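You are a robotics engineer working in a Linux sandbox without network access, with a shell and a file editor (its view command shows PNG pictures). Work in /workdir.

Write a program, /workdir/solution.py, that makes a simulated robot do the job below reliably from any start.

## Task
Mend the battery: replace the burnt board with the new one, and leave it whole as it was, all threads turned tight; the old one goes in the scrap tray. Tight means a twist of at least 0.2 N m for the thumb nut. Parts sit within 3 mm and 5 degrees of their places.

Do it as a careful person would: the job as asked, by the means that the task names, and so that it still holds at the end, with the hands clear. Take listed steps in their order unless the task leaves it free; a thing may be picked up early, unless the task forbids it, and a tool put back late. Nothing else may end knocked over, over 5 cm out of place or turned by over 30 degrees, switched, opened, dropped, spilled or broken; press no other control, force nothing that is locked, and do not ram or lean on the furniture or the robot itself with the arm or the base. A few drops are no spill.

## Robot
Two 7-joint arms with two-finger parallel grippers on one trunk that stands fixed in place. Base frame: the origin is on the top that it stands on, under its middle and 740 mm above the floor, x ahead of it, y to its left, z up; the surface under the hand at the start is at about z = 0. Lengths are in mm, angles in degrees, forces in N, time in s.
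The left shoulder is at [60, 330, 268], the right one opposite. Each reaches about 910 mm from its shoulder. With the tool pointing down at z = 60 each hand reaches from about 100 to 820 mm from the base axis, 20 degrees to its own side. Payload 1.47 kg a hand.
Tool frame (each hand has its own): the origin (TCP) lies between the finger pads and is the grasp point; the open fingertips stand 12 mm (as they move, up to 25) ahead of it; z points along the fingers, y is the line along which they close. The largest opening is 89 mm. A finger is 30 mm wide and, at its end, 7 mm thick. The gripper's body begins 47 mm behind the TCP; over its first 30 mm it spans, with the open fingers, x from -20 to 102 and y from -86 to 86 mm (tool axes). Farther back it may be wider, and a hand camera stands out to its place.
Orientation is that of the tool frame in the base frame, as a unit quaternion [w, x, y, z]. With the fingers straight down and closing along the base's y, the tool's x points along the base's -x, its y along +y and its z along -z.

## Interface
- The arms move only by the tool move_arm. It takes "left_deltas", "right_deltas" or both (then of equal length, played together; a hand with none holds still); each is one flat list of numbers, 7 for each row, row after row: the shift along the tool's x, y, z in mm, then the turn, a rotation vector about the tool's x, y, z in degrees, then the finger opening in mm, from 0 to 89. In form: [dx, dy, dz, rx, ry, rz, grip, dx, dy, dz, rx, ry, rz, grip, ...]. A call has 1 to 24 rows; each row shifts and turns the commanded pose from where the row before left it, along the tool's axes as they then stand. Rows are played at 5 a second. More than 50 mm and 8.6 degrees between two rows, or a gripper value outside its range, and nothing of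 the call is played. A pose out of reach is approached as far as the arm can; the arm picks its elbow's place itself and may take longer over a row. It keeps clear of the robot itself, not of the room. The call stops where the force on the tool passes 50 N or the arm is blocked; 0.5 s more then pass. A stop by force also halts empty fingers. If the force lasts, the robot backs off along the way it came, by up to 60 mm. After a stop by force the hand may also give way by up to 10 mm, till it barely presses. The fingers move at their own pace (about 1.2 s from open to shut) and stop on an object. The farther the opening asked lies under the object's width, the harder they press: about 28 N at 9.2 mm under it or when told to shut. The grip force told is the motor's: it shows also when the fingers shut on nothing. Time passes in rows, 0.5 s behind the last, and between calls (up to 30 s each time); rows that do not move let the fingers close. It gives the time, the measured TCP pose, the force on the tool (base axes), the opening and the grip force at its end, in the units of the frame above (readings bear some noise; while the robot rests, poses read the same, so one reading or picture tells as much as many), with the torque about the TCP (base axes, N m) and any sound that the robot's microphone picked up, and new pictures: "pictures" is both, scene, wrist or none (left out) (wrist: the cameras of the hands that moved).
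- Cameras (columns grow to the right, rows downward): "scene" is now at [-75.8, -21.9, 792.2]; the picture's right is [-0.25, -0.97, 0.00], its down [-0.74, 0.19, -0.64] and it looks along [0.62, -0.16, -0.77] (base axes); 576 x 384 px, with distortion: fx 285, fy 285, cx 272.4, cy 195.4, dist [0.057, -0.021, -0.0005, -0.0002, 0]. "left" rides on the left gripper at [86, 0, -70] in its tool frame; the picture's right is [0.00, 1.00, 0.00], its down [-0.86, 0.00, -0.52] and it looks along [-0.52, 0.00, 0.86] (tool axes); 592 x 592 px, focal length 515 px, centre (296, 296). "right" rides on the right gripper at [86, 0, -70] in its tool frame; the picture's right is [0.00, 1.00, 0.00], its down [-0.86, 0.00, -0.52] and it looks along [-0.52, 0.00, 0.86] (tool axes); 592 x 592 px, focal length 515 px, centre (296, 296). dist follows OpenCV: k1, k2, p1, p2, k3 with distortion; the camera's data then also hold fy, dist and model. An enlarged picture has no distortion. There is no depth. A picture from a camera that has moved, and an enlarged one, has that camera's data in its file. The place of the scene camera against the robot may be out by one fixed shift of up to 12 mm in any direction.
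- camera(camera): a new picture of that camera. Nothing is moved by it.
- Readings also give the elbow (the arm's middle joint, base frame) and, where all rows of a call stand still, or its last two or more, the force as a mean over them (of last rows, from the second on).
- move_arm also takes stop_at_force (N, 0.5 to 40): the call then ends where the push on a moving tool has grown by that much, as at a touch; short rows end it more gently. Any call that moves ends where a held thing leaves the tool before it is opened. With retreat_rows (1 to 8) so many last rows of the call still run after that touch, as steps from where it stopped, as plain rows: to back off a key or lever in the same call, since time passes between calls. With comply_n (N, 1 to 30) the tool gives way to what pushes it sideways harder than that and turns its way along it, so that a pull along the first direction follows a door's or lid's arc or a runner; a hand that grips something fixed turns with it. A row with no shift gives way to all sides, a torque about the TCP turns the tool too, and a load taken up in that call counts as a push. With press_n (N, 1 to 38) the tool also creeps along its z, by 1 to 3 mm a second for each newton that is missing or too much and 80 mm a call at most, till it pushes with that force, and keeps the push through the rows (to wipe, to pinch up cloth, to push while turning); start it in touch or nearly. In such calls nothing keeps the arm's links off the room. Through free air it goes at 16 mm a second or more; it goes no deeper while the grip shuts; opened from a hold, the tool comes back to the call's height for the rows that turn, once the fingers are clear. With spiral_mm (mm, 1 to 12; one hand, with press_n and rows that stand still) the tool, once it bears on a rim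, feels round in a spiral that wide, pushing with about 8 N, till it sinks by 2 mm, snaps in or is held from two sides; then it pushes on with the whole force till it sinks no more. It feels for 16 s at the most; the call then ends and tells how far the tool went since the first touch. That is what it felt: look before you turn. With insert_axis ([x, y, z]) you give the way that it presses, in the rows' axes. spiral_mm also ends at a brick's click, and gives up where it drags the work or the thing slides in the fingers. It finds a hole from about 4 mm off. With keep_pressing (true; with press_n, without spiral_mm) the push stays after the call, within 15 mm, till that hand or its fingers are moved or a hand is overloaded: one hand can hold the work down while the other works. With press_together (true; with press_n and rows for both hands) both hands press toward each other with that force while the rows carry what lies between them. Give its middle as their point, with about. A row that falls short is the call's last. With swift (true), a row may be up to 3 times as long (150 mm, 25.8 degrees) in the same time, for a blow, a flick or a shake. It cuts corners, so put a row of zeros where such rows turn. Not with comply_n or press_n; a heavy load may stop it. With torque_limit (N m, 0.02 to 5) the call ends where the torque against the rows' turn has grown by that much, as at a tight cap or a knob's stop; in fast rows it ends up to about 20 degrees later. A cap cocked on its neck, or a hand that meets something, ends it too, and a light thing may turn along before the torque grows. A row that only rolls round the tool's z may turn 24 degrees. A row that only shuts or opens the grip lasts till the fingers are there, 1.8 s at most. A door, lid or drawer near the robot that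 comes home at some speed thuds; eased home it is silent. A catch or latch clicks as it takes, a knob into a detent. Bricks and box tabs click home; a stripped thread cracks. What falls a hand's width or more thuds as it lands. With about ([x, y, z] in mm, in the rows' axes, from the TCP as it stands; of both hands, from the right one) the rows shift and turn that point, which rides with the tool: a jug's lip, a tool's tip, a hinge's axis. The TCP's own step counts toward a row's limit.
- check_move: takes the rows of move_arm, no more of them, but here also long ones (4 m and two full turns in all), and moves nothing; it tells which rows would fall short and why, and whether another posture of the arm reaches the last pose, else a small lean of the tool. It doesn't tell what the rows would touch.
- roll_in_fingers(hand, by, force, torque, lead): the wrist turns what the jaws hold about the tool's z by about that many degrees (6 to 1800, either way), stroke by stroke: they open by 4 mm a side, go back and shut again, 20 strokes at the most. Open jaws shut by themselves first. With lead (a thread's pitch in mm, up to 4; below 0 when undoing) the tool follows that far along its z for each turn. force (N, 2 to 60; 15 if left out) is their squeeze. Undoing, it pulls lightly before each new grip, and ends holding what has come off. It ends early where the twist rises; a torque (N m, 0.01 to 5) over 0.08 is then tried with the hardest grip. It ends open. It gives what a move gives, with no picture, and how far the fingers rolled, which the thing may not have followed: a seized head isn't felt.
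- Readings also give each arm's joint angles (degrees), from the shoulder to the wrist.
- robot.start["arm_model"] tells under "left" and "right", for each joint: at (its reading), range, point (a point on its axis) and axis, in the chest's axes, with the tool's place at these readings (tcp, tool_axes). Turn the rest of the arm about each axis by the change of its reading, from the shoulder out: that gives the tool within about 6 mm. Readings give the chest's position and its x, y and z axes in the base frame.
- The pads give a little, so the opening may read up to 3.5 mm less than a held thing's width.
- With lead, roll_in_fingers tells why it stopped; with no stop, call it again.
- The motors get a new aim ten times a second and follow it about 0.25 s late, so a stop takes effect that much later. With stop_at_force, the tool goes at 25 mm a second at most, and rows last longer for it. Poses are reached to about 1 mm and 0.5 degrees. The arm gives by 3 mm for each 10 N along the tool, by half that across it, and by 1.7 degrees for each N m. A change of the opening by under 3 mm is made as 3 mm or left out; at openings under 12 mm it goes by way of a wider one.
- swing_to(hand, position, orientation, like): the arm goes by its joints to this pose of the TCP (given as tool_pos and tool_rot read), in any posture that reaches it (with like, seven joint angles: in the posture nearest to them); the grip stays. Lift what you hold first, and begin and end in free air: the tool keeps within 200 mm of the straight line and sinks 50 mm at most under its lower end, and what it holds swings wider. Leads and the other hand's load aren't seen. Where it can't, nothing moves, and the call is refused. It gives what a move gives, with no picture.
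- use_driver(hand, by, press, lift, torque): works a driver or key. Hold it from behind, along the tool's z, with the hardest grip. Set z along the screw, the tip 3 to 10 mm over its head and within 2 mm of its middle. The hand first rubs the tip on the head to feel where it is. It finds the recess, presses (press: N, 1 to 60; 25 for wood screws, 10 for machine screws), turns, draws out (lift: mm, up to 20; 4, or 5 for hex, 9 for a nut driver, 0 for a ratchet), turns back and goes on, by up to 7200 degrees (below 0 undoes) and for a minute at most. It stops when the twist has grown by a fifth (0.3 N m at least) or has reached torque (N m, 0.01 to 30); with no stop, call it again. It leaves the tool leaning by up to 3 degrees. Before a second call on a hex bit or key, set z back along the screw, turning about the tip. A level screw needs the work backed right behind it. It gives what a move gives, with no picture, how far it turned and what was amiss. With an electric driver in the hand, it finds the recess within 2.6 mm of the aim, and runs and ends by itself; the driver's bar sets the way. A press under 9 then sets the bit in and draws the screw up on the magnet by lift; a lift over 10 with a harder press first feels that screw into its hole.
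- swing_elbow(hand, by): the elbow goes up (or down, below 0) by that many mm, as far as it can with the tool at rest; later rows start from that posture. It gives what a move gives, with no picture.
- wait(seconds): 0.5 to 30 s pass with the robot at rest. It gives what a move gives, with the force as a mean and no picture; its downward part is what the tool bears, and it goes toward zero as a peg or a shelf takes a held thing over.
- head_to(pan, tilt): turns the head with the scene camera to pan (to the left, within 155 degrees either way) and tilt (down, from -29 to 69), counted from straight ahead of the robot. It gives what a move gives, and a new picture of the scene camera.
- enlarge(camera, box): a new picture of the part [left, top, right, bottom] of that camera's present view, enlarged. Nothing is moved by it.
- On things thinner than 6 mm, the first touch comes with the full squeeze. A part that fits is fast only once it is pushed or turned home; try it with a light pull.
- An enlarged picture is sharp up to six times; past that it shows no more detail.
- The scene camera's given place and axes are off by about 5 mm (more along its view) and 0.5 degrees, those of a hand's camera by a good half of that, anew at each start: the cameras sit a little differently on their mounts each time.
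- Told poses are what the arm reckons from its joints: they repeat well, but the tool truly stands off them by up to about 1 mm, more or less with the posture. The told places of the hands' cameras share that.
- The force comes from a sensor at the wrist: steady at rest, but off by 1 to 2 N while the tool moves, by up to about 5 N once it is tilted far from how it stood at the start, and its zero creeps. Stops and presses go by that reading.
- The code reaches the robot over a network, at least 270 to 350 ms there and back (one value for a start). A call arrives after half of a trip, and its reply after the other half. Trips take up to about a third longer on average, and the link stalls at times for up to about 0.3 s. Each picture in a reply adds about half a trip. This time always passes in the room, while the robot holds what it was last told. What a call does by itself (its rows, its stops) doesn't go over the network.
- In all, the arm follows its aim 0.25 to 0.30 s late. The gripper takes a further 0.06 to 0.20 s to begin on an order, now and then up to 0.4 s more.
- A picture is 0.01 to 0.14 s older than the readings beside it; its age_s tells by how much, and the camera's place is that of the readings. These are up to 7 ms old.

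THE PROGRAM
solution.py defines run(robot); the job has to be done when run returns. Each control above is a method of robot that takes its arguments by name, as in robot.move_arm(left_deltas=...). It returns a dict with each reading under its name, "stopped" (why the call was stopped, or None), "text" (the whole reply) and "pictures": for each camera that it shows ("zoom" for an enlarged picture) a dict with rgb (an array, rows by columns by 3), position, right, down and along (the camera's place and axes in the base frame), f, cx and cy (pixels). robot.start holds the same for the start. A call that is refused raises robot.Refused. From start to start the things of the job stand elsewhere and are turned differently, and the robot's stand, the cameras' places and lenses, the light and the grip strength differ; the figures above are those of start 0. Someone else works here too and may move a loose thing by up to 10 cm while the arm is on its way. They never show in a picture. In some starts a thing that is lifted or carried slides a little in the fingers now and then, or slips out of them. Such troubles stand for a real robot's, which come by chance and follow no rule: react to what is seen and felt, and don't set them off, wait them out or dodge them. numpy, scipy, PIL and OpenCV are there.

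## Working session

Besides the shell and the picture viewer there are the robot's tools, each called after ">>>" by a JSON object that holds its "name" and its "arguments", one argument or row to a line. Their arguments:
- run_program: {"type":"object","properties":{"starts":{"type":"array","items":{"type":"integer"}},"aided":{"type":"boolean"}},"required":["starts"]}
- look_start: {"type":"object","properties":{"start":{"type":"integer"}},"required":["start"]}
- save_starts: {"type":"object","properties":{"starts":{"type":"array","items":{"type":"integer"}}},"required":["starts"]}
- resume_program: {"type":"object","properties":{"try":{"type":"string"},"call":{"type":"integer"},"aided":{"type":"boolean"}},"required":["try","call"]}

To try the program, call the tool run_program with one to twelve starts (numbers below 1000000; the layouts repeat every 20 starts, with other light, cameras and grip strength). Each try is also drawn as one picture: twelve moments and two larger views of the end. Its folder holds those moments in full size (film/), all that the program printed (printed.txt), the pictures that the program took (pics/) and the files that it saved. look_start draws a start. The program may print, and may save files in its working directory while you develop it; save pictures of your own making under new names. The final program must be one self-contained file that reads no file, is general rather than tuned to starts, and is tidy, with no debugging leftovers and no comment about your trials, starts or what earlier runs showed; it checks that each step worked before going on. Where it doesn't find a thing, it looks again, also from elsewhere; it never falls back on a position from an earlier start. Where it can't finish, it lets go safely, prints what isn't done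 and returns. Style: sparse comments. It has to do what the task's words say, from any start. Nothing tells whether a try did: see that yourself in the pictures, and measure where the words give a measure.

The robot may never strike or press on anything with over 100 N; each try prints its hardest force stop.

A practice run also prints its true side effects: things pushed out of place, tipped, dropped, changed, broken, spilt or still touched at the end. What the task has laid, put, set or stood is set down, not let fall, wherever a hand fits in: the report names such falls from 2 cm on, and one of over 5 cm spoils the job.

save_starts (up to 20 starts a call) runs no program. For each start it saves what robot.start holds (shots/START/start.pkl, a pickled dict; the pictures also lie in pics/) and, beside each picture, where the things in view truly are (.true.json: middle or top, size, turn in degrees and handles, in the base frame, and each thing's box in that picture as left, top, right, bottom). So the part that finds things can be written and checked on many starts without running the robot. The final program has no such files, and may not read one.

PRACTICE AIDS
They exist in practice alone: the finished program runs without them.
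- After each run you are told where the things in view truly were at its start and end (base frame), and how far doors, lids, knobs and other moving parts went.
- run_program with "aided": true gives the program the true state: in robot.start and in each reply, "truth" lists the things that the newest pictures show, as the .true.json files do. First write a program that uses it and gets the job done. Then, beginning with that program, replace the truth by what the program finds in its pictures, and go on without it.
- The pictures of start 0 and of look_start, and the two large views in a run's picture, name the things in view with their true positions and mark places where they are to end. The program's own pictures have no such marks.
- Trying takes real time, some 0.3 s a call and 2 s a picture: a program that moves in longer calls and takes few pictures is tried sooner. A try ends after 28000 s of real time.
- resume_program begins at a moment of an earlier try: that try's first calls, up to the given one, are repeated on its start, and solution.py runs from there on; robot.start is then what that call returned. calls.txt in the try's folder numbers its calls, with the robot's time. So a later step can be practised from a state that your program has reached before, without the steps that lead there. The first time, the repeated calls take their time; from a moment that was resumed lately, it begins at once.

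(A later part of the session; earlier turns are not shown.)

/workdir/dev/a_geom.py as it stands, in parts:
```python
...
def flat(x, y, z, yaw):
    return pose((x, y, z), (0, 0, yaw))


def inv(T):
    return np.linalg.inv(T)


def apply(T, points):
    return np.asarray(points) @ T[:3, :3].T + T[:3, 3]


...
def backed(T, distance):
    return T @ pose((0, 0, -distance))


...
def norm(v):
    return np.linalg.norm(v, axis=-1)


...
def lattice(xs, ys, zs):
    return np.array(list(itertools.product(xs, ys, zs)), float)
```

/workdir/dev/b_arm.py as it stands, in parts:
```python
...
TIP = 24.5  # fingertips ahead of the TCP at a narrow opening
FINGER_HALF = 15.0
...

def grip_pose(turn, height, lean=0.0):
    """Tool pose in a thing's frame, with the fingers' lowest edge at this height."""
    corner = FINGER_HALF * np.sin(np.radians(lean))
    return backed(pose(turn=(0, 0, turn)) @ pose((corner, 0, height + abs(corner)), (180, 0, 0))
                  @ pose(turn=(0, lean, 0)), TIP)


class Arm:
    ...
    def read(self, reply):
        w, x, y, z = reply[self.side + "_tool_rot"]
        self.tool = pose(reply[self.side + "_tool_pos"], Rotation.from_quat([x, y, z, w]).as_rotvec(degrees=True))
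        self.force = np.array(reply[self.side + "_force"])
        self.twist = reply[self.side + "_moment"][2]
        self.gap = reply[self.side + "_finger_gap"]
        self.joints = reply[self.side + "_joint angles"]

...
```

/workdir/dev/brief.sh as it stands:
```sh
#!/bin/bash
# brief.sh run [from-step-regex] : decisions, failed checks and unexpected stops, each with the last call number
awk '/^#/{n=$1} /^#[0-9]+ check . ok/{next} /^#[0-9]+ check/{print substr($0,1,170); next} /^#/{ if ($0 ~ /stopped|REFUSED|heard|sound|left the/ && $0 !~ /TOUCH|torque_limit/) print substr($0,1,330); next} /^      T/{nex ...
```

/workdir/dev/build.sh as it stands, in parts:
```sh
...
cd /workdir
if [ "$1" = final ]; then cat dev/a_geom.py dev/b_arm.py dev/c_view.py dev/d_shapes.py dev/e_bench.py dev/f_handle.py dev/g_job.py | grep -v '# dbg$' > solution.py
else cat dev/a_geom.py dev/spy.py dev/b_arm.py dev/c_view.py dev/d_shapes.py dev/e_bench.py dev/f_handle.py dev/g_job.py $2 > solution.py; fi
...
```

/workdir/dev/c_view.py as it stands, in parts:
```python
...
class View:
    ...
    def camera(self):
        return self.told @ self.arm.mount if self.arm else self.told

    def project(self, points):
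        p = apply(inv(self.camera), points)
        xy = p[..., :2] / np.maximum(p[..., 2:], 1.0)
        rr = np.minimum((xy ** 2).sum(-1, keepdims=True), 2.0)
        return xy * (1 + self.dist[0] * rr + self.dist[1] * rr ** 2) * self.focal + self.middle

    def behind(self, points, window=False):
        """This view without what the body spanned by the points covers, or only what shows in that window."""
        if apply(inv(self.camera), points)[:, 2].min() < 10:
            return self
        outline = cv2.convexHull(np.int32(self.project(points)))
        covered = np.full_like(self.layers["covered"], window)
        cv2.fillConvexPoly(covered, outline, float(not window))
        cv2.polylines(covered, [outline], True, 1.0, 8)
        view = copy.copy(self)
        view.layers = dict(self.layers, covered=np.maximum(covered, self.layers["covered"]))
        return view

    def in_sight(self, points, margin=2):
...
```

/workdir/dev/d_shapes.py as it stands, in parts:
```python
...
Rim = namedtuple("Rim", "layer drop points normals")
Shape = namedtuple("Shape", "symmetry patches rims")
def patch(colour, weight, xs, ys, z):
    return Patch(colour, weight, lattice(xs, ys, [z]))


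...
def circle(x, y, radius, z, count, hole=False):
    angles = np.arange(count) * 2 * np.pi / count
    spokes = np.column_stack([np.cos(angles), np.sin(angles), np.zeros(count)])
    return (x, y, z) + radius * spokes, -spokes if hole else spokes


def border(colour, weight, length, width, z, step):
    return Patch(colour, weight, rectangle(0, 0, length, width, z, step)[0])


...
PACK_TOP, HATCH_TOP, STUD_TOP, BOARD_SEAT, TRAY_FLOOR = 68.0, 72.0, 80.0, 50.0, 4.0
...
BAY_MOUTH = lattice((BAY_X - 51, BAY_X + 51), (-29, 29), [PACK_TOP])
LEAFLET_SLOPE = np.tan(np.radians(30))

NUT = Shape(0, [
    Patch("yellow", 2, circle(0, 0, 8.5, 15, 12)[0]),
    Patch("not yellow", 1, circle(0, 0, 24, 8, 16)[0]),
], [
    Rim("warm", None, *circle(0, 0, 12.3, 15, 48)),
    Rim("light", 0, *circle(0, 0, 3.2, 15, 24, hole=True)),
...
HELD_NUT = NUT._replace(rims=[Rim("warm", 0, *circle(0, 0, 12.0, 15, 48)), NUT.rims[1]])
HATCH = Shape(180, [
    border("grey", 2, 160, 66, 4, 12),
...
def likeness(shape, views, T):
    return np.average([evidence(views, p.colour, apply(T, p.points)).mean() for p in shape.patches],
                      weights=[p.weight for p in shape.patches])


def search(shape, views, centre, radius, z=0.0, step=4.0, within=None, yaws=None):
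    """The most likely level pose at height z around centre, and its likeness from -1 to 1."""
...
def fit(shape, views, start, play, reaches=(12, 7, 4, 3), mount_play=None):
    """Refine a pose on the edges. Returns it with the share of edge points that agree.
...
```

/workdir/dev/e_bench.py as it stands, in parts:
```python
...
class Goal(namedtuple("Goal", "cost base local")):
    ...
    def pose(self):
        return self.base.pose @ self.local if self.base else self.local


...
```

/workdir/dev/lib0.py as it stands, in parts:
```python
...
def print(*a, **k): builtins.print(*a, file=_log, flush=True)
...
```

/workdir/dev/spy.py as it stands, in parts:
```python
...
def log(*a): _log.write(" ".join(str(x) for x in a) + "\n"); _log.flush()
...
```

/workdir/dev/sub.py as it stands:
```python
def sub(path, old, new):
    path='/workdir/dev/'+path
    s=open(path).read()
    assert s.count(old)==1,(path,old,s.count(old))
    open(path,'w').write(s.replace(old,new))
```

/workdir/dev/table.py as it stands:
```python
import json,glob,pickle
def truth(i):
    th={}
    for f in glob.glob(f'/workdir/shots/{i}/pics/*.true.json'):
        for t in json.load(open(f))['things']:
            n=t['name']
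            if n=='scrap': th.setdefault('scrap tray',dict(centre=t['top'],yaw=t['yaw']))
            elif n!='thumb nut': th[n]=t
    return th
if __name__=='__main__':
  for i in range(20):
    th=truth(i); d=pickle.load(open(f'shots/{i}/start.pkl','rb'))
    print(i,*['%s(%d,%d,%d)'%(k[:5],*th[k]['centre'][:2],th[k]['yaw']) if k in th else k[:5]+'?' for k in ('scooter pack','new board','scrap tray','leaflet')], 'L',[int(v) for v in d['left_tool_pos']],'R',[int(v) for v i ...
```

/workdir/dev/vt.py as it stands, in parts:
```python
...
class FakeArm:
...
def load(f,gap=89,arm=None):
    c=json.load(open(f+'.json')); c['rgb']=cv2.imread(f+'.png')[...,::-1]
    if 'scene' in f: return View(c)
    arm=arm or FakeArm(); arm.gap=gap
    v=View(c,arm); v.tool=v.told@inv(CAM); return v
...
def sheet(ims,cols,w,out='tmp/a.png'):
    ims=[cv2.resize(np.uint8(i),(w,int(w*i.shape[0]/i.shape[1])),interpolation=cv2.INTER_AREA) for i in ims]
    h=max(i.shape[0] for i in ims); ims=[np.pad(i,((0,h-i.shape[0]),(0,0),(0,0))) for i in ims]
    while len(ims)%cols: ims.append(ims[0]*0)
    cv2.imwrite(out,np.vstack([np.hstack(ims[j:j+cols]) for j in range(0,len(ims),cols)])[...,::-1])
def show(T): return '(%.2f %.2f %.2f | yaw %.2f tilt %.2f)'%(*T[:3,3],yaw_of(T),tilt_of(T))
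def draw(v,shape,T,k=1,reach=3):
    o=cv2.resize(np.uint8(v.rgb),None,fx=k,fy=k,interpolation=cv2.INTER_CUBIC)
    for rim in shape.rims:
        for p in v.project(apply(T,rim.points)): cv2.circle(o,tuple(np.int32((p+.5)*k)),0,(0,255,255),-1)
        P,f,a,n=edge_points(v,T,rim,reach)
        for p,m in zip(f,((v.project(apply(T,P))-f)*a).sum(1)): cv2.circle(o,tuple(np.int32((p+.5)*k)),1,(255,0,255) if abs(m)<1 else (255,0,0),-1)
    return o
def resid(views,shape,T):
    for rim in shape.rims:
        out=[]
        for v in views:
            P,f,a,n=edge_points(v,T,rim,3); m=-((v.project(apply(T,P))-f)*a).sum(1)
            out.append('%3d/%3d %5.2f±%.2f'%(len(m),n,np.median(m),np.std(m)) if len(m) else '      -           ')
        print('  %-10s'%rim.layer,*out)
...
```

View /workdir/tmp/m.png

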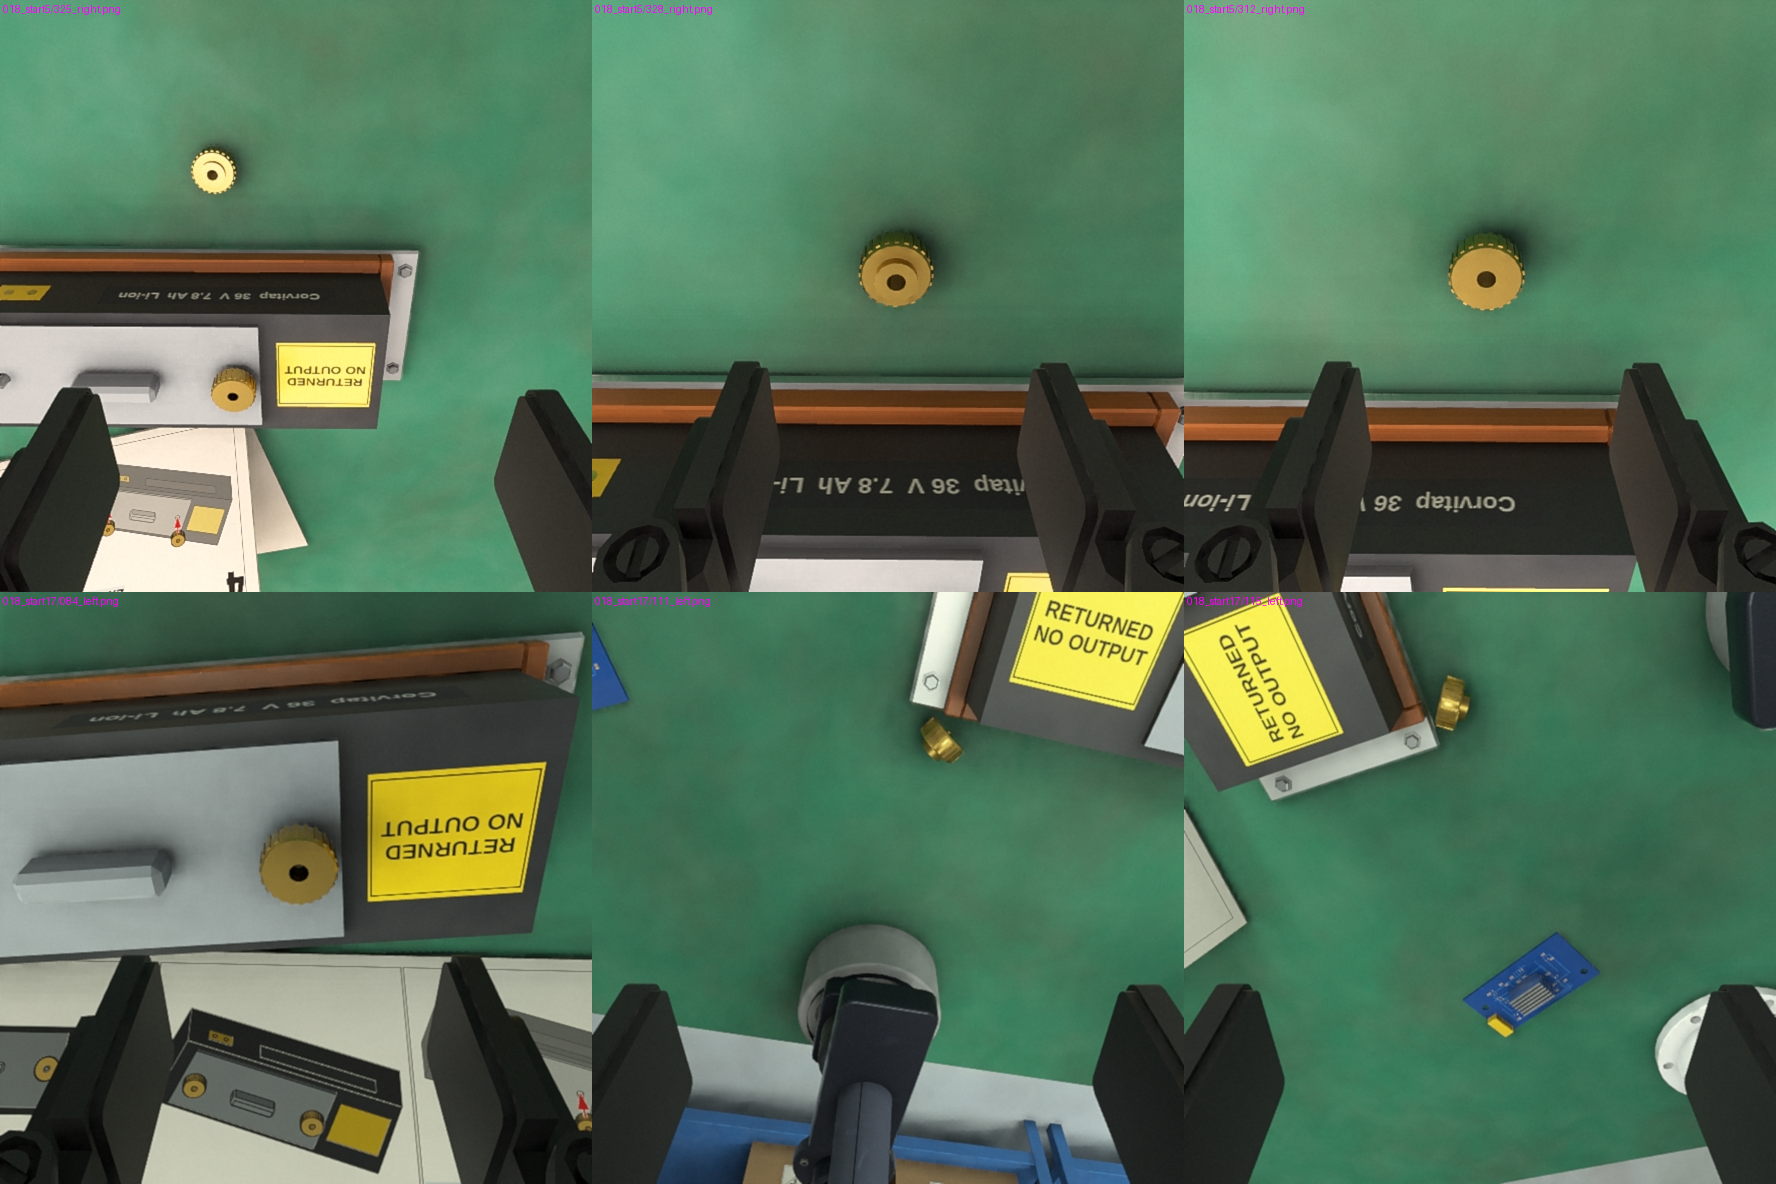

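```bash
cd /workdir; ls runs/018_start5 runs/018_start5/film; cat runs/018_start5/printed.txt; grep -c "left the tool" runs/*/log.txt | grep -v ":0"; grep -c MISSING runs/*/log.txt | grep -v ":0"; for r in 018_start4 018_start14; do dev/brief.sh $r | grep -v "^#[0-9]* *pack\|seen\|put " | cut -c1-200; done
```

```text
runs/018_start5:
calls.txt
film
film.png
log.txt
pics
printed.txt
solution.py

runs/018_start5/film:
00_0s.png
01_23s.png
02_49s.png
03_85s.png
04_113s.png
05_142s.png
06_198s.png
07_252s.png
08_314s.png
09_415s.png
10_515s.png
11_628s.png
Stopped: no hand can bring the thumb nut to its place. Not done: screw a thumb nut on tight; check the closed pack.
runs/018_start17/log.txt:1
runs/018_start5/log.txt:1
runs/015_start3/log.txt:1
runs/018_start17/log.txt:8
runs/018_start5/log.txt:1
 == find the things
#3 spot pack 0.98 (268.0 0.0 0.0|-89.9 0.0)
#3 spot leaflet 0.97 (572.0 -16.0 0.0|-75.9 0.0)
#3 spot scrap tray 0.98 (276.0 -272.0 0.0|99.3 0.0)
#3 spot new board 0.88 (51.7 195.0 0.0|-156.3 0.0)
#3 back 462.7199274049893 ['left', 'right']
#3 == measure the pack
#20 calibrated left (259.4 10.6 -0.0|-89.9 0.1) 0.92 [-2.43 1.63 3.66] [0.24 0.02 0.01]
#37 calibrated right (260.3 9.1 -0.1|-90.2 0.1) 0.94 [-0.9 1.62 -5.18] [ 0.06 0.05 -0.15]
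#37 == take off a thumb nut
#57 in hand thumb nut [ 0.39 0.01 -0.55] [-0.12 0.44 0. ] 0.83 1 (380.7 -79.0 70.0|-0.2 0.2)
#66 == take off a thumb nut
#86 in hand thumb nut [ 0.42 -0.16 0.47] [-0.18 -0.05 -0. ] 0.85 1 (380.8 -159.5 70.8|-0.2 0.1)
#93 == take off the hatch
#93 way hatch right 1.7 grip 180/0 (280.0 260.0 0.0|-0.1 0.0) rolls -33 -110 stretch 302 554 z 152
#107 in hand hatch [-1.03 0.51 -0.95] [-0.22 0.04 -0.24] 0.94 1 (281.7 260.4 68.9|-0.6 0.2)
#116 way burnt board left 1.2 grip 0/0 (276.0 -272.0 4.0|-80.7 0.0) rolls 30 10 stretch 333 564 z 133
#133 in hand burnt board [0.83 0.08 0.57] [ 0.32 -0.37 -0.07] 0.92 1 (276.6 -273.1 73.5|-80.7 0.4)
#142 == fit the new board
#142 way new board left 8.2 grip 90/-25 (260.5 -20.7 50.0|-90.1 0.0) rolls -16 -53 stretch 169 399 z 145
#145 way new board left 9.9 grip 180/35 (260.5 -20.7 50.0|-90.1 0.0) rolls -154 -153 stretch 177 476 z 140
#146 check L left hand would fall short: row 11, 12, 13 (row 11: the arm would meet the robot's body; short by 38.0 mm and 7.0 degrees; another posture of the arm reaches
#147 check L left hand would fall short: row 11, 12, 13 (row 11: the arm would meet the robot's body; short by 38.0 mm and 7.0 degrees; another posture of the arm reaches
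#148 check L left hand would fall short: row 11, 12, 13 (row 11: the arm would meet the robot's body; short by 38.0 mm and 7.0 degrees; another posture of the arm reaches
#149 check L left hand would fall short: row 10, 11, 12 (row 10: the arm would meet the robot's body; short by 38.0 mm and 7.0 degrees; another posture of the arm reaches
#149 way new board left 10.4 grip -90/35 (260.5 -20.7 50.0|-90.1 0.0) rolls 162 128 stretch 194 427 z 140
#164 in hand new board [ 0.18 0. -0.41] [ 0.32 -0.49 -0.01] 0.98 1 (300.0 -20.9 105.8|-90.3 0.7)
#171 == fit the hatch
#171 way hatch right 1.1 grip 180/0 (259.2 -19.3 68.0|-89.8 0.0) rolls -110 -33 stretch 554 303 z 153
#188 in hand hatch [-0.15 -0.12 -0.21] [ 0.01 -0.38 -0.1 ] 0.94 1 (260.1 -19.8 136.3|-89.7 0.2)
#195 in hand hatch [ 0.31 -0.34 -0.28] [ 0.2 -0. -0.05] 0.94 1 (260.2 -20.4 97.9|-89.7 0.2)
#201 in hand hatch [-0.05 0.33 0.46] [-0.01 0.06 -0.04] 0.93 1 (259.7 -21.8 98.7|-89.9 0.3)
#208 in hand hatch [ 0.01 -0.13 0.02] [ 0.26 -0.06 -0.04] 0.97 1 (259.4 -19.3 97.5|-89.9 0.2)
#217 == screw a thumb nut on tight
#217 way thumb nut right 0.0 grip 0/0 (260.7 49.8 78.0|-60.1 0.0) rolls 38 122 stretch 329 363 z 158
#232 in hand thumb nut [-0.28 0.4 0.31] [ 0.2 -0.79 0. ] 0.97 1 (262.3 48.6 147.9|-177.9 0.7)
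#234 in hand thumb nut [ 0.01 -0.08 0.01] [-0.09 0.24 0. ] 0.99 1 (262.2 48.0 86.6|-177.9 0.2)
#239 nut [0. 0. 0.] height 78.62
#263 strokes 10 turns 6.638888888888888
#281 twists [0.14 0.07 0.1 0.25 0.32 0.25 0.23 0.09 0.07 0.07 0.16 0.24 0.26 0.23]
#283 seated [ 0.19 -0.1 0.34] 0.94
#283 == screw a thumb nut on tight
#283 way thumb nut right 0.0 grip 0/0 (260.3 -90.7 78.0|-60.1 0.0) rolls 28 110 stretch 287 250 z 158
#297 in hand thumb nut [-1.09 0.38 0.18] [-0.16 -0.08 -0. ] 0.99 1 (261.5 -91.3 147.3|169.9 0.2)
#299 in hand thumb nut [-0.18 -0.03 0.16] [-0.08 0.05 0. ] 0.99 1 (260.3 -90.6 86.5|169.9 0.2)
#302 nut [0. 0. 0.] height 78.34
#326 strokes 10 turns 6.638888888888888
#344 twists [0.23 0.15 0.13 0.08 0.07 0.19 0.28 0.22 0.17 0.15 0.1 0.06 0.14 0.23]
#346 seated [ 0.06 -0.06 0.63] 0.90
#346 == check the closed pack
#349 closed 0.77
 == find the things
#3 spot pack 0.97 (252.0 64.0 0.0|-89.9 0.0)
#3 spot leaflet 0.97 (516.0 -8.0 0.0|-102.8 0.0)
#3 spot scrap tray 0.98 (244.0 -240.0 0.0|99.3 0.0)
#3 spot new board 0.88 (177.3 290.3 0.0|70.0 0.0)
#3 back 458.5416417203942 ['left', 'right']
#3 == measure the pack
#20 calibrated left (260.9 59.6 -0.0|-90.1 0.1) 0.90 [-1.39 -0.77 -3.86] [-0.09 0.04 -0.4 ]
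#37 calibrated right (260.1 60.1 -0.0|-90.1 0.1) 0.95 [ 1.76 -1.65 -5.5 ] [0.03 0.08 0.08]
#37 == take off a thumb nut
#56 in hand thumb nut [-0.28 0.36 -0.77] [ 0.04 0.15 -0. ] 0.86 1 (281.0 279.8 69.3|89.7 0.1)
#65 == take off a thumb nut
#85 in hand thumb nut [ 0.19 -0.08 -0.11] [ 0.2 -0.62 0. ] 0.85 1 (360.3 259.6 69.7|-0.0 0.4)
#94 == take off the hatch
#94 way hatch left 3.2 grip 0/0 (400.0 360.0 0.0|-30.1 0.0) rolls 34 35 stretch 295 266 z 152
#111 in hand hatch [-0.24 0.3 -0.64] [ 0.39 -0.11 0.01] 0.94 1 (401.2 359.5 68.8|-30.3 0.1)
#118 way burnt board left 0.2 grip 0/0 (244.0 -240.0 4.0|-80.7 0.0) rolls 34 9 stretch 290 523 z 133
#131 in hand burnt board [ 0.69 0.57 -0.04] [-0.02 -0.42 0.22] 0.93 1 (242.9 -240.2 74.4|-81.0 0.5)
#138 == fit the new board
#138 way new board right 5.4 grip -90/0 (260.0 30.3 50.0|-90.1 0.0) rolls 99 -119 stretch 555 341 z 148
#141 check R right hand would fall short: row 9, 10, 11, 12, 13 (row 9: the arm would meet the other arm; short by 11.0 mm and 0.0 degrees; another posture of the arm rea
#142 check R right hand would fall short: row 9, 10, 11, 12, 13 (row 9: the arm would meet the other arm; short by 9.0 mm and 1.0 degrees; another posture of the arm reac
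#143 check R right hand would fall short: row 8, 9, 10, 11, 12, 13, 14, 15, 16 (row 8: the arm would meet the other arm; short by 96.0 mm and 0.0 degrees; another posture
#144 check R right hand would fall short: row 8, 9, 10, 11, 12, 13, 14, 15, 16, 17, 18 (row 8: the arm would meet the other arm; short by 78.0 mm and 4.0 degrees; another
#144 way new board right 6.7 grip -90/-15 (260.0 30.3 50.0|-90.1 0.0) rolls 93 -111 stretch 548 312 z 149
#160 in hand new board [-0.24 0.18 0.48] [-0.2 -0.24 -0.12] 0.80 1 (245.0 31.7 119.3|-90.3 0.4)
#167 == fit the hatch
#167 way hatch left 1.0 grip 0/0 (260.2 30.2 68.0|-90.3 0.0) rolls 35 34 stretch 267 295 z 153
#182 in hand hatch [0.06 0.56 0.1 ] [-0.18 0.02 0.02] 0.91 1 (258.0 31.0 136.8|-90.4 0.5)
#191 == screw a thumb nut on tight
#191 way thumb nut right 1.0 grip 0/0 (260.6 99.2 78.0|-60.2 0.0) rolls -20 125 stretch 574 407 z 155
#206 in hand thumb nut [0.43 0.04 0.7 ] [ 0.22 -1.13 0. ] 0.93 1 (264.4 101.4 149.4|-175.4 0.8)
#208 in hand thumb nut [-0.43 0.28 0.16] [ 0.21 0.56 -0. ] 0.97 1 (264.6 102.2 88.0|-175.4 0.8)
#211 nut [0. 0. 0.] height 79.44
#213 in hand thumb nut [-2.8 0.03 1.07] [-0.08 4.76 0. ] 0.96 1 (267.2 102.7 88.4|-175.4 5.1)
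#216 nut [0. 0. 0.] height 78.44
#240 strokes 10 turns 6.638888888888888
#258 twists [-0.01 0.16 0.24 0.17 0.15 0.1 0.08 0.04 0.07 0.18 0.19 0.14 0.13 0.1 ]
#276 twists [ 0.2 0.21 0.15 0.14 0.12 0.05 -0.05 0.13 0.26 0.19 0.19 0.11 0.09 0.04]
#278 seated [ 0.03 0.33 -0.66] 0.90
#278 == screw a thumb nut on tight
#278 way thumb nut right 0.0 grip 0/0 (259.8 -39.8 78.0|-60.2 0.0) rolls 63 116 stretch 587 289 z 155
#293 in hand thumb nut [0.84 0.22 0.88] [-0.07 -0.54 -0. ] 0.99 1 (260.4 -39.7 148.7|175.6 0.9)
#295 in hand thumb nut [-0.22 0.16 0.17] [ 0.06 0.18 -0. ] 0.99 1 (261.3 -40.0 87.0|175.8 0.2)
#300 nut [0. 0. 0.] height 77.84
#324 strokes 10 turns 6.638888888888888
#342 twists [ 0.05 -0.03 0.18 0.24 0.2 0.15 0.14 0.09 0.06 0.08 0.22 0.24 0.19 0.12]
#360 twists [-0.01 0.2 0.23 0.21 0.15 0.12 0.08 0.05 0.12 0.25 0.2 0.19 0.15 0.11]
#362 seated [0.08 0.32 0.35] 0.92
#362 == check the closed pack
#365 closed 0.75
```

```bash
cd /workdir; cat dev/vt.py; cat dev/x_short.py; python3 - <<'E'
from PIL import Image
ims=[("runs/018_start5/pics/328_right.png",(254,220,354,320)),("runs/018_start5/pics/312_right.png",(252,220,352,320)),("runs/018_start17/pics/111_left.png",(300,100,400,200)),("runs/018_start17/pics/115_left.png",(215,60,315,160)),("runs/018_start17/pics/118_left.png",(300,100,400,200)),("runs/018_start5/pics/328_right.png",(40,350,280,590))]
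W=Image.new("RGB",(1500,1000))
for i,(f,b) in enumerate(ims): W.paste(Image.open(f).crop(b).resize((500,500),Image.BICUBIC),(i%3*500,i//3*500))
W.save("tmp/m.png")
E
```

```text
"""offline helpers"""
import sys,json,glob,pickle,os,time
os.chdir('/workdir'); sys.path.insert(0,'dev')
for f in ('a_geom','b_arm','c_view','d_shapes'):
    if os.path.exists(f'dev/{f}.py'): exec(compile(open(f'dev/{f}.py').read(),f,'exec'))
from table import truth
np.set_printoptions(precision=2,suppress=True,linewidth=200)
CAM=pose((86,0,-70)); CAM[:3,:3]=Rotation.from_matrix(np.array([[0,1,0],[-.8565,0,-.516],[-.516,0,.8565]]).T).as_matrix()
class FakeArm:
    def __init__(s): s.mount=np.eye(4); s.gap=89; s.tool=np.eye(4)
def load(f,gap=89,arm=None):
    c=json.load(open(f+'.json')); c['rgb']=cv2.imread(f+'.png')[...,::-1]
    if 'scene' in f: return View(c)
    arm=arm or FakeArm(); arm.gap=gap
    v=View(c,arm); v.tool=v.told@inv(CAM); return v
def classes(v):
    o=np.zeros_like(v.rgb)
    for k,c in dict(green=(0,160,0),yellow=(255,255,0),blue=(0,0,255),red=(255,0,0),grey=(170,170,170)).items(): o+=v.layers[k][...,None]*c
    return np.clip(o,0,255).astype('u1')
def sheet(ims,cols,w,out='tmp/a.png'):
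    ims=[cv2.resize(np.uint8(i),(w,int(w*i.shape[0]/i.shape[1])),interpolation=cv2.INTER_AREA) for i in ims]
    h=max(i.shape[0] for i in ims); ims=[np.pad(i,((0,h-i.shape[0]),(0,0),(0,0))) for i in ims]
    while len(ims)%cols: ims.append(ims[0]*0)
    cv2.imwrite(out,np.vstack([np.hstack(ims[j:j+cols]) for j in range(0,len(ims),cols)])[...,::-1])
def show(T): return '(%.2f %.2f %.2f | yaw %.2f tilt %.2f)'%(*T[:3,3],yaw_of(T),tilt_of(T))
def draw(v,shape,T,k=1,reach=3):
    o=cv2.resize(np.uint8(v.rgb),None,fx=k,fy=k,interpolation=cv2.INTER_CUBIC)
    for rim in shape.rims:
        for p in v.project(apply(T,rim.points)): cv2.circle(o,tuple(np.int32((p+.5)*k)),0,(0,255,255),-1)
        P,f,a,n=edge_points(v,T,rim,reach)
        for p,m in zip(f,((v.project(apply(T,P))-f)*a).sum(1)): cv2.circle(o,tuple(np.int32((p+.5)*k)),1,(255,0,255) if abs(m)<1 else (255,0,0),-1)
    return o
def resid(views,shape,T):
    for rim in shape.rims:
        out=[]
        for v in views:
            P,f,a,n=edge_points(v,T,rim,3); m=-((v.project(apply(T,P))-f)*a).sum(1)
            out.append('%3d/%3d %5.2f±%.2f'%(len(m),n,np.median(m),np.std(m)) if len(m) else '      -           ')
        print('  %-10s'%rim.layer,*out)
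def sides(views,rim,T,reach=5):
    """edge offsets in mm, by outward normal"""
    for v in views:
        P,f,a,n=edge_points(v,T,rim,reach)
        if not len(P): continue
        idx=[np.argmin(norm(rim.points[:,:2]-p[:2])) for p in P]; N=rim.normals[idx]
        p0=v.project(apply(T,P)); k=((v.project(apply(T,P+.1*N))-p0)*a).sum(1)/.1; d=((f-p0)*a).sum(1)/k
        print('   ',*['%s %5.2f(%2d)'%(nm,np.median(d[N@e>.7]),(N@e>.7).sum()) if (N@e>.7).sum()>2 else nm+'    -     ' for nm,e in (('-x',-X),('+x',X),('-y',-Y),('+y',Y))])


_steps = Job.steps
Job.steps = lambda self: _steps(self)[:2]
```

View /workdir/tmp/m.png

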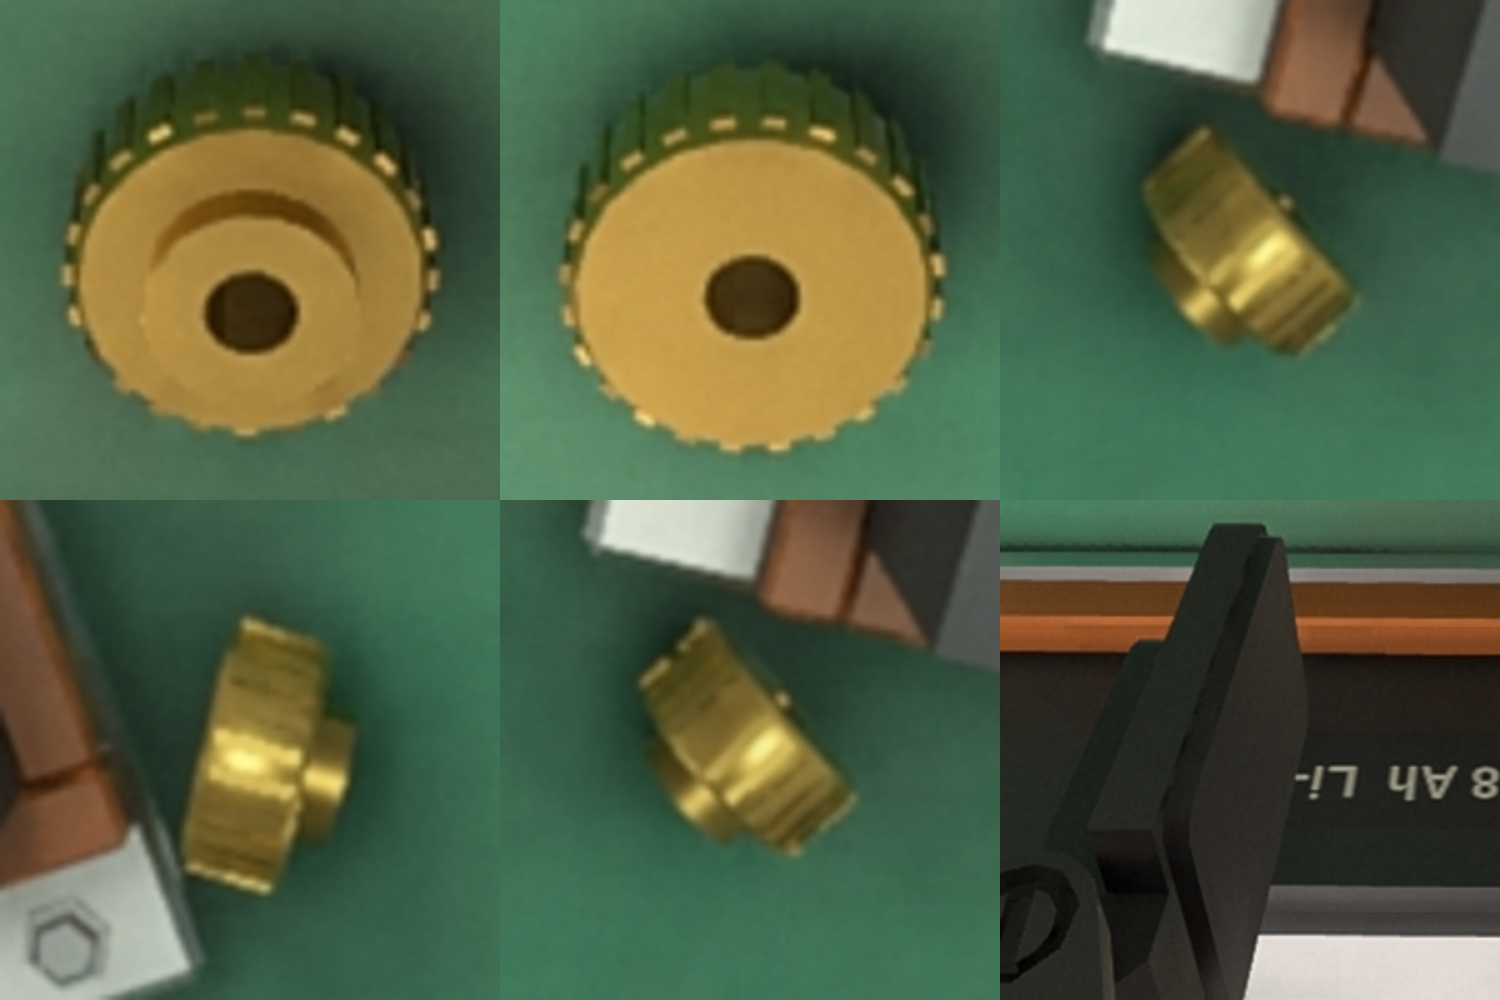

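```bash
cd /workdir
python3 - <<'E'
exec(open('dev/vt.py').read())
def back(v,px,z):
    d=v.camera[:3,:3]@np.array([*((np.array(px)-v.middle)/v.focal),1]); return v.camera[:3,3]+d*(z-v.camera[2,3])/d[2]
a=FakeArm(); a.mount=pose([-2.9,-0.02,-2.54],[-0.11,-0.03,-0.02])
v=load('runs/018_start5/pics/325_right',arm=a)
for px,z in (((419,251),5),((400,380),5),((100,245),5),((100,252),5),((100,257),25),((100,272),25),((395,258),25)): print(px,back(v,px,z)-(539.2,-40.2,0))
v=load('runs/018_start5/pics/328_right',60,arm=a)
for h in (9,10,11,12):
    S=Shape(0,[],[Rim("warm",None,*circle(0,0,12.3,h,48)),NUT.rims[1]])
    T,ag=fit(S,[v],flat(512.5,-149,0,0),(6,6,.3,.1,.1,6),(16,10,6,4,3)); print(h,show(T),ag); resid([v],S,T)
E
```

```text
(419, 251) [-158.27  -54.47    5.  ]
(400, 380) [-157.7    56.31    5.  ]
(100, 245) [ 52.44 -57.74   5.  ]
(100, 252) [ 53.43 -52.61   5.  ]
(100, 257) [ 45.62 -59.06  25.  ]
(100, 272) [ 47.67 -48.4   25.  ]
(395, 258) [-138.64  -59.35   25.  ]
9 (512.69 -148.10 0.15 | yaw 0.01 tilt 0.03) 0.64
  warm        19/ 26  1.80±0.72
  light       24/ 24 -0.02±0.24
10 (512.69 -148.09 0.16 | yaw -0.00 tilt 0.03) 0.82
  warm        23/ 26  0.63±0.94
  light       24/ 24 -0.02±0.25
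11 (512.67 -148.18 -0.02 | yaw -0.00 tilt 0.01) 0.88
  warm        24/ 26 -0.19±1.00
  light       24/ 24 -0.06±0.12
12 (512.70 -148.28 0.00 | yaw -3.01 tilt 0.02) 0.88
  warm        25/ 26 -1.06±1.26
  light       24/ 24 -0.05±0.23
```

```bash
cd /workdir; python3 - <<'E'
exec(open('dev/vt.py').read())
import re
for run in ('018_start5','018_start17','018_start4','018_start14','017_start6','017_start9','017_start10','017_start16','015_start3'):
    L=open(f'runs/{run}/log.txt').read(); m=re.search(r'calibrated \w+ \((\S+) (\S+) \S+\|(\S+)',L)
    P=flat(float(m[1]),float(m[2]),0,float(m[3]))
    out=[]
    for f in sorted(glob.glob(f'runs/{run}/pics/*t.png'))[:22]:
        v=load(f[:-4])
        lab=apply(P,lattice(np.linspace(-118,-70,12),np.linspace(-20,20,12),[68])); nut=apply(P,circle(-40,0,8,87,24)[0])
        if v.in_sight(lab).all() and v.in_sight(nut).all() and v.camera[2,3]<350 and v.read('yellow',v.project(nut)).mean()>.9:
            def col(p):
                px=np.int32(v.project(p)); c=v.rgb[px[:,1],px[:,0]]+4; return np.median(c[:,1]/c[:,0]),np.median(c[:,2]/c[:,0]),np.median(c[:,0])
            out.append('L%.2f,%.2f,%d N%.2f,%.2f,%d |'%(*col(lab),*col(nut)))
    print(run,*out[:5])
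E
```

```text
018_start5 L0.98,0.50,235 N0.84,0.43,185 | L0.90,0.27,258 N0.80,0.39,193 | L0.87,0.24,257 N0.76,0.36,142 | L0.91,0.27,258 N0.79,0.38,171 |
018_start17 L0.88,0.16,214 N0.85,0.44,146 | L0.88,0.17,214 N0.85,0.45,127 | L0.91,0.25,224 N0.83,0.45,115 | L0.90,0.16,233 N0.87,0.41,159 | L0.89,0.14,237 N0.85,0.41,117 |
018_start4 L0.86,0.16,238 N0.82,0.41,152 | L0.85,0.15,230 N0.81,0.40,127 | L0.86,0.19,227 N0.81,0.42,127 | L0.90,0.23,256 N0.83,0.42,182 | L0.85,0.16,247 N0.82,0.42,167 |
018_start14 L0.89,0.24,229 N0.83,0.42,142 | L0.88,0.22,231 N0.82,0.42,141 | L0.99,0.32,257 N0.80,0.41,157 | L0.88,0.22,241 N0.82,0.42,135 | L0.88,0.25,224 N0.83,0.42,141 |
017_start6 L0.90,0.21,216 N0.87,0.47,147 | L0.87,0.17,197 N0.86,0.46,139 | L0.88,0.19,193 N0.84,0.45,118 |
017_start9 L0.94,0.29,224 N0.87,0.45,148 | L0.89,0.17,190 N0.84,0.43,111 | L0.96,0.33,209 N0.83,0.43,108 |
017_start10 L0.90,0.25,254 N0.85,0.44,173 | L0.89,0.18,255 N0.84,0.44,163 | L0.91,0.28,256 N0.84,0.46,119 | L0.88,0.18,222 N0.84,0.44,136 |
017_start16 L0.88,0.22,234 N0.83,0.40,172 | L0.88,0.21,238 N0.79,0.39,129 |
015_start3 L0.88,0.17,233 N0.83,0.41,136 | L0.89,0.17,236 N0.82,0.40,117 | L0.84,0.18,233 N0.80,0.38,156 | L0.85,0.22,217 N0.78,0.36,129 | L0.84,0.18,228 N0.78,0.36,126 |
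```

```bash
cd /workdir/dev; cp -r ../dev /tmp/dev_bak_018; python3 - <<'E'
from sub import sub
# ---- arm: grip_pose with shift
sub('b_arm.py','''def grip_pose(turn, height, lean=0.0):
    """Tool pose in a thing's frame, with the fingers' lowest edge at this height."""
    corner = FINGER_HALF * np.sin(np.radians(lean))
    return backed(pose(turn=(0, 0, turn)) @ pose((corner, 0, height + abs(corner)), (180, 0, 0))
                  @ pose(turn=(0, lean, 0)), TIP)
''','''def grip_pose(turn, height, lean=0.0, shift=0.0):
    """Tool pose in a thing's frame, with the fingers' lowest edge at this height. Leaning lifts the camera."""
    corner = FINGER_HALF * np.sin(np.radians(lean))
    return backed(pose(turn=(0, 0, turn)) @ pose((corner + shift, 0, height + abs(corner)), (180, 0, 0))
                  @ pose(turn=(0, lean, 0)), TIP)
''')
# ---- view
sub('c_view.py','''    def behind(self, points, window=False):
        """This view without what the body spanned by the points covers, or only what shows in that window."""
        if apply(inv(self.camera), points)[:, 2].min() < 10:
            return self
        outline = cv2.convexHull(np.int32(self.project(points)))
        covered = np.full_like(self.layers["covered"], window)
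        cv2.fillConvexPoly(covered, outline, float(not window))
        cv2.polylines(covered, [outline], True, 1.0, 8)
        view = copy.copy(self)
        view.layers = dict(self.layers, covered=np.maximum(covered, self.layers["covered"]))
        return view
''','''    def shadow(self, points, margin):
        """The pixels that the body spanned by the points takes up, with a margin that may be below 0."""
        mask = np.zeros_like(self.layers["covered"])
        ahead = apply(inv(self.camera), points)[:, 2] > 10
        if ahead.any():
            outline = cv2.convexHull(np.int32(self.project(points[ahead]).clip(-9999, 9999)))
            cv2.fillConvexPoly(mask, outline, 1.0)
            cv2.polylines(mask, [outline], True, float(margin > 0), 2 * abs(margin))
        return mask

    def changed(self, **layers):
        view = copy.copy(self)
        view.layers = dict(self.layers, **layers)
        return view

    def behind(self, points):
        return self.changed(covered=np.maximum(self.layers["covered"], self.shadow(points, 4)))

    def framed(self, points):
        return self.changed(covered=np.maximum(self.layers["covered"], 1 - self.shadow(points, -4)))

    def without_label(self, corners):
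        """This view with a yellow label dulled, but not what lies on it."""
        inside = (self.shadow(corners, 6) > 0) & (self.layers["yellow"] > 0.1)
        if inside.sum() < 20:
            return self
        paper = np.uint8(inside & (norm(self.rgb - np.median(self.rgb[inside], axis=0)) < 45))
        rest = 1 - cv2.dilate(cv2.morphologyEx(paper, cv2.MORPH_CLOSE, np.ones((9, 9))), np.ones((2, 2)))
        return self.changed(yellow=self.layers["yellow"] * rest, warm=self.layers["warm"] * rest)
''')
# ---- shapes
sub('d_shapes.py','''def border(colour''','''def arch(x, radius, side):
    """The upper edge of a disc on a nut that stands on its rim."""
    angles = np.radians(np.linspace(-50, 50, int(1.4 * radius)))
    points = np.outer(np.sin(angles), Y) * radius + np.outer(np.cos(angles), Z) * radius + (x, 0, 12.7)
    return points, np.tile(side * X, (len(angles), 1))


def border(colour''')
sub('d_shapes.py','''LEAFLET_SLOPE =''','''LABEL = lattice((-123.6, -64.8), (-25.3, 25.3), [PACK_TOP])
LEAFLET_SLOPE =''')
sub('d_shapes.py','''HATCH = Shape(180''','''UPTURNED_NUT = NUT._replace(rims=[Rim("warm", None, *circle(0, 0, 12.3, 10.8, 48)), NUT.rims[1]])
STANDING_NUT = Shape(360, [
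    patch("yellow", 1, (-3, 0, 3), (-3, 3), 25),
    patch("yellow", 1, (-3, 3), (-9, 9), 21.5),
    patch("yellow", 1, [7.7], (-3, 0, 3), 19.5),
    patch("not yellow", 1, [-8], (-3, 0, 3), 21),
    patch("not yellow", 1, (-8.5, 8.5), (-10, 10), 20),
    NUT.patches[1],
], [Rim("warm", 0, *arch(x, radius, np.sign(x))) for x, radius in ((-5.3, 12.5), (5.3, 12.5), (9.7, 7.2))]
   + [Rim("warm", 0, lattice(range(-4, 5, 2), [13.2 * side], [15]), np.tile(side * Y, (5, 1))) for side in (-1, 1)])
HATCH = Shape(180''')
E
cd ..; cat > dev/t_nut.py <<'E'
exec(open('dev/vt.py').read())
def test(f,mount,xy,gap=89,z=0):
    a=FakeArm(); a.mount=mount; v=load(f,gap,arm=a); ims=[]
    rough,like=search(NUT,[v],xy,20,z,2.5); print(f,'%.2f'%like,show(rough))
    for nm,S in (('up',NUT),('flip',UPTURNED_NUT),('edge',STANDING_NUT)):
        s,l=search(S,[v],rough[:2,3],14,z,1.0)
        T,ag=fit(S,[v],s,(6,6,.3,.1,.1,6),(10,6,4,3)); print('   ',nm,'%.2f'%l,show(s),show(T),'agree %.2f like %.2f'%(ag,likeness(S,[v],T)))
        o=draw(v,S,T,5); c=np.int32(v.project(T[:3,3]+12*Z)*5); o=np.pad(o,((200,200),(200,200),(0,0))); ims.append(o[c[1]:c[1]+400,c[0]:c[0]+400])
    return ims
if __name__=='__main__':
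    m=pose([-1.4,0.02,6.35],[-0.03,0.07,0.06]); ims=[]
    for n in (111,115,118,121): ims+=test(f'runs/018_start17/pics/{n}_left',m,(189,-3))
    m=pose([-2.9,-0.02,-2.54],[-0.11,-0.03,-0.02])
    for n,xy,g in ((325,(513,-149),89),(328,(513,-149),60),(312,(460,-160),60)): ims+=test(f'runs/018_start5/pics/{n}_right',m,xy,g)
    sheet(ims,6,300)
E
python3 dev/t_nut.py
```

```text
runs/018_start17/pics/111_left 0.61 (189.00 -3.00 0.00 | yaw 0.00 tilt 0.00)
    up 0.73 (188.00 -3.00 0.00 | yaw 0.00 tilt 0.00) (191.91 -2.57 -0.01 | yaw -0.02 tilt 0.00) agree 0.22 like 0.50
    flip 0.73 (188.00 -3.00 0.00 | yaw 0.00 tilt 0.00) (189.67 -1.14 0.00 | yaw -0.00 tilt 0.00) agree 0.18 like 0.46
    edge 0.99 (191.00 -4.00 0.00 | yaw 149.85 tilt 0.00) (190.15 -3.88 0.08 | yaw 147.24 tilt 0.01) agree 0.94 like 0.99
runs/018_start17/pics/115_left 0.62 (189.00 -3.00 0.00 | yaw 0.00 tilt 0.00)
    up 0.72 (188.00 -3.00 0.00 | yaw 0.00 tilt 0.00) (187.58 0.21 -0.02 | yaw 3.98 tilt 0.00) agree 0.27 like 0.51
    flip 0.72 (188.00 -3.00 0.00 | yaw 0.00 tilt 0.00) (187.72 0.19 -0.01 | yaw 0.00 tilt 0.00) agree 0.35 like 0.46
    edge 0.97 (189.00 -5.00 0.00 | yaw 149.85 tilt 0.00) (189.13 -4.25 0.09 | yaw 147.29 tilt 0.01) agree 0.96 like 0.96
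runs/018_start17/pics/118_left 0.64 (189.00 -3.00 0.00 | yaw 0.00 tilt 0.00)
    up 0.73 (188.00 -3.00 0.00 | yaw 0.00 tilt 0.00) (186.99 -1.37 -0.00 | yaw 0.00 tilt 0.00) agree 0.26 like 0.42
    flip 0.73 (188.00 -3.00 0.00 | yaw 0.00 tilt 0.00) (189.33 -1.06 0.00 | yaw -0.00 tilt 0.00) agree 0.26 like 0.50
    edge 0.99 (191.00 -4.00 0.00 | yaw 145.44 tilt 0.00) (190.34 -3.89 0.09 | yaw 146.57 tilt 0.01) agree 0.89 like 0.99
runs/018_start17/pics/121_left 0.61 (189.00 -3.00 0.00 | yaw 0.00 tilt 0.00)
    up 0.74 (188.00 -4.00 0.00 | yaw 0.00 tilt 0.00) (191.16 -6.13 0.00 | yaw 0.00 tilt 0.00) agree 0.30 like 0.49
    flip 0.74 (188.00 -4.00 0.00 | yaw 0.00 tilt 0.00) (190.31 -6.62 0.00 | yaw 0.00 tilt 0.00) agree 0.30 like 0.53
    edge 0.98 (191.00 -4.00 0.00 | yaw 149.85 tilt 0.00) (190.32 -4.29 0.03 | yaw 145.85 tilt 0.01) agree 0.87 like 0.97
runs/018_start5/pics/325_right 1.00 (510.50 -151.50 0.00 | yaw 0.00 tilt 0.00)
    up 1.00 (510.50 -151.50 0.00 | yaw 0.00 tilt 0.00) (512.24 -149.18 -0.02 | yaw -10.50 tilt 0.01) agree 0.98 like 1.00
    flip 1.00 (510.50 -151.50 0.00 | yaw 0.00 tilt 0.00) (512.42 -148.69 0.06 | yaw -0.00 tilt 0.01) agree 0.96 like 1.00
    edge 0.82 (516.50 -154.50 0.00 | yaw 163.07 tilt 0.00) (517.36 -152.55 -0.02 | yaw 166.10 tilt 0.00) agree 0.22 like 0.75
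runs/018_start5/pics/328_right 1.00 (513.00 -151.50 0.00 | yaw 0.00 tilt 0.00)
    up 1.00 (513.00 -150.50 0.00 | yaw 0.00 tilt 0.00) (512.70 -150.89 0.02 | yaw 0.48 tilt 0.00) agree 0.53 like 1.00
    flip 1.00 (513.00 -150.50 0.00 | yaw 0.00 tilt 0.00) (512.70 -148.17 0.02 | yaw -0.00 tilt 0.00) agree 0.86 like 1.00
    edge 0.78 (507.00 -154.50 0.00 | yaw -16.23 tilt 0.00) (508.80 -150.54 0.01 | yaw -20.46 tilt 0.00) agree 0.17 like 0.78
runs/018_start5/pics/312_right 1.00 (460.00 -160.00 0.00 | yaw 0.00 tilt 0.00)
    up 1.00 (459.00 -160.00 0.00 | yaw 0.00 tilt 0.00) (459.79 -159.33 0.07 | yaw -0.01 tilt 0.00) agree 0.90 like 1.00
    flip 1.00 (459.00 -160.00 0.00 | yaw 0.00 tilt 0.00) (459.80 -159.31 0.03 | yaw -0.01 tilt 0.00) agree 0.50 like 1.00
    edge 0.83 (454.00 -164.00 0.00 | yaw -11.82 tilt 0.00) (455.35 -160.13 0.01 | yaw -20.79 tilt 0.00) agree 0.17 like 0.75
```

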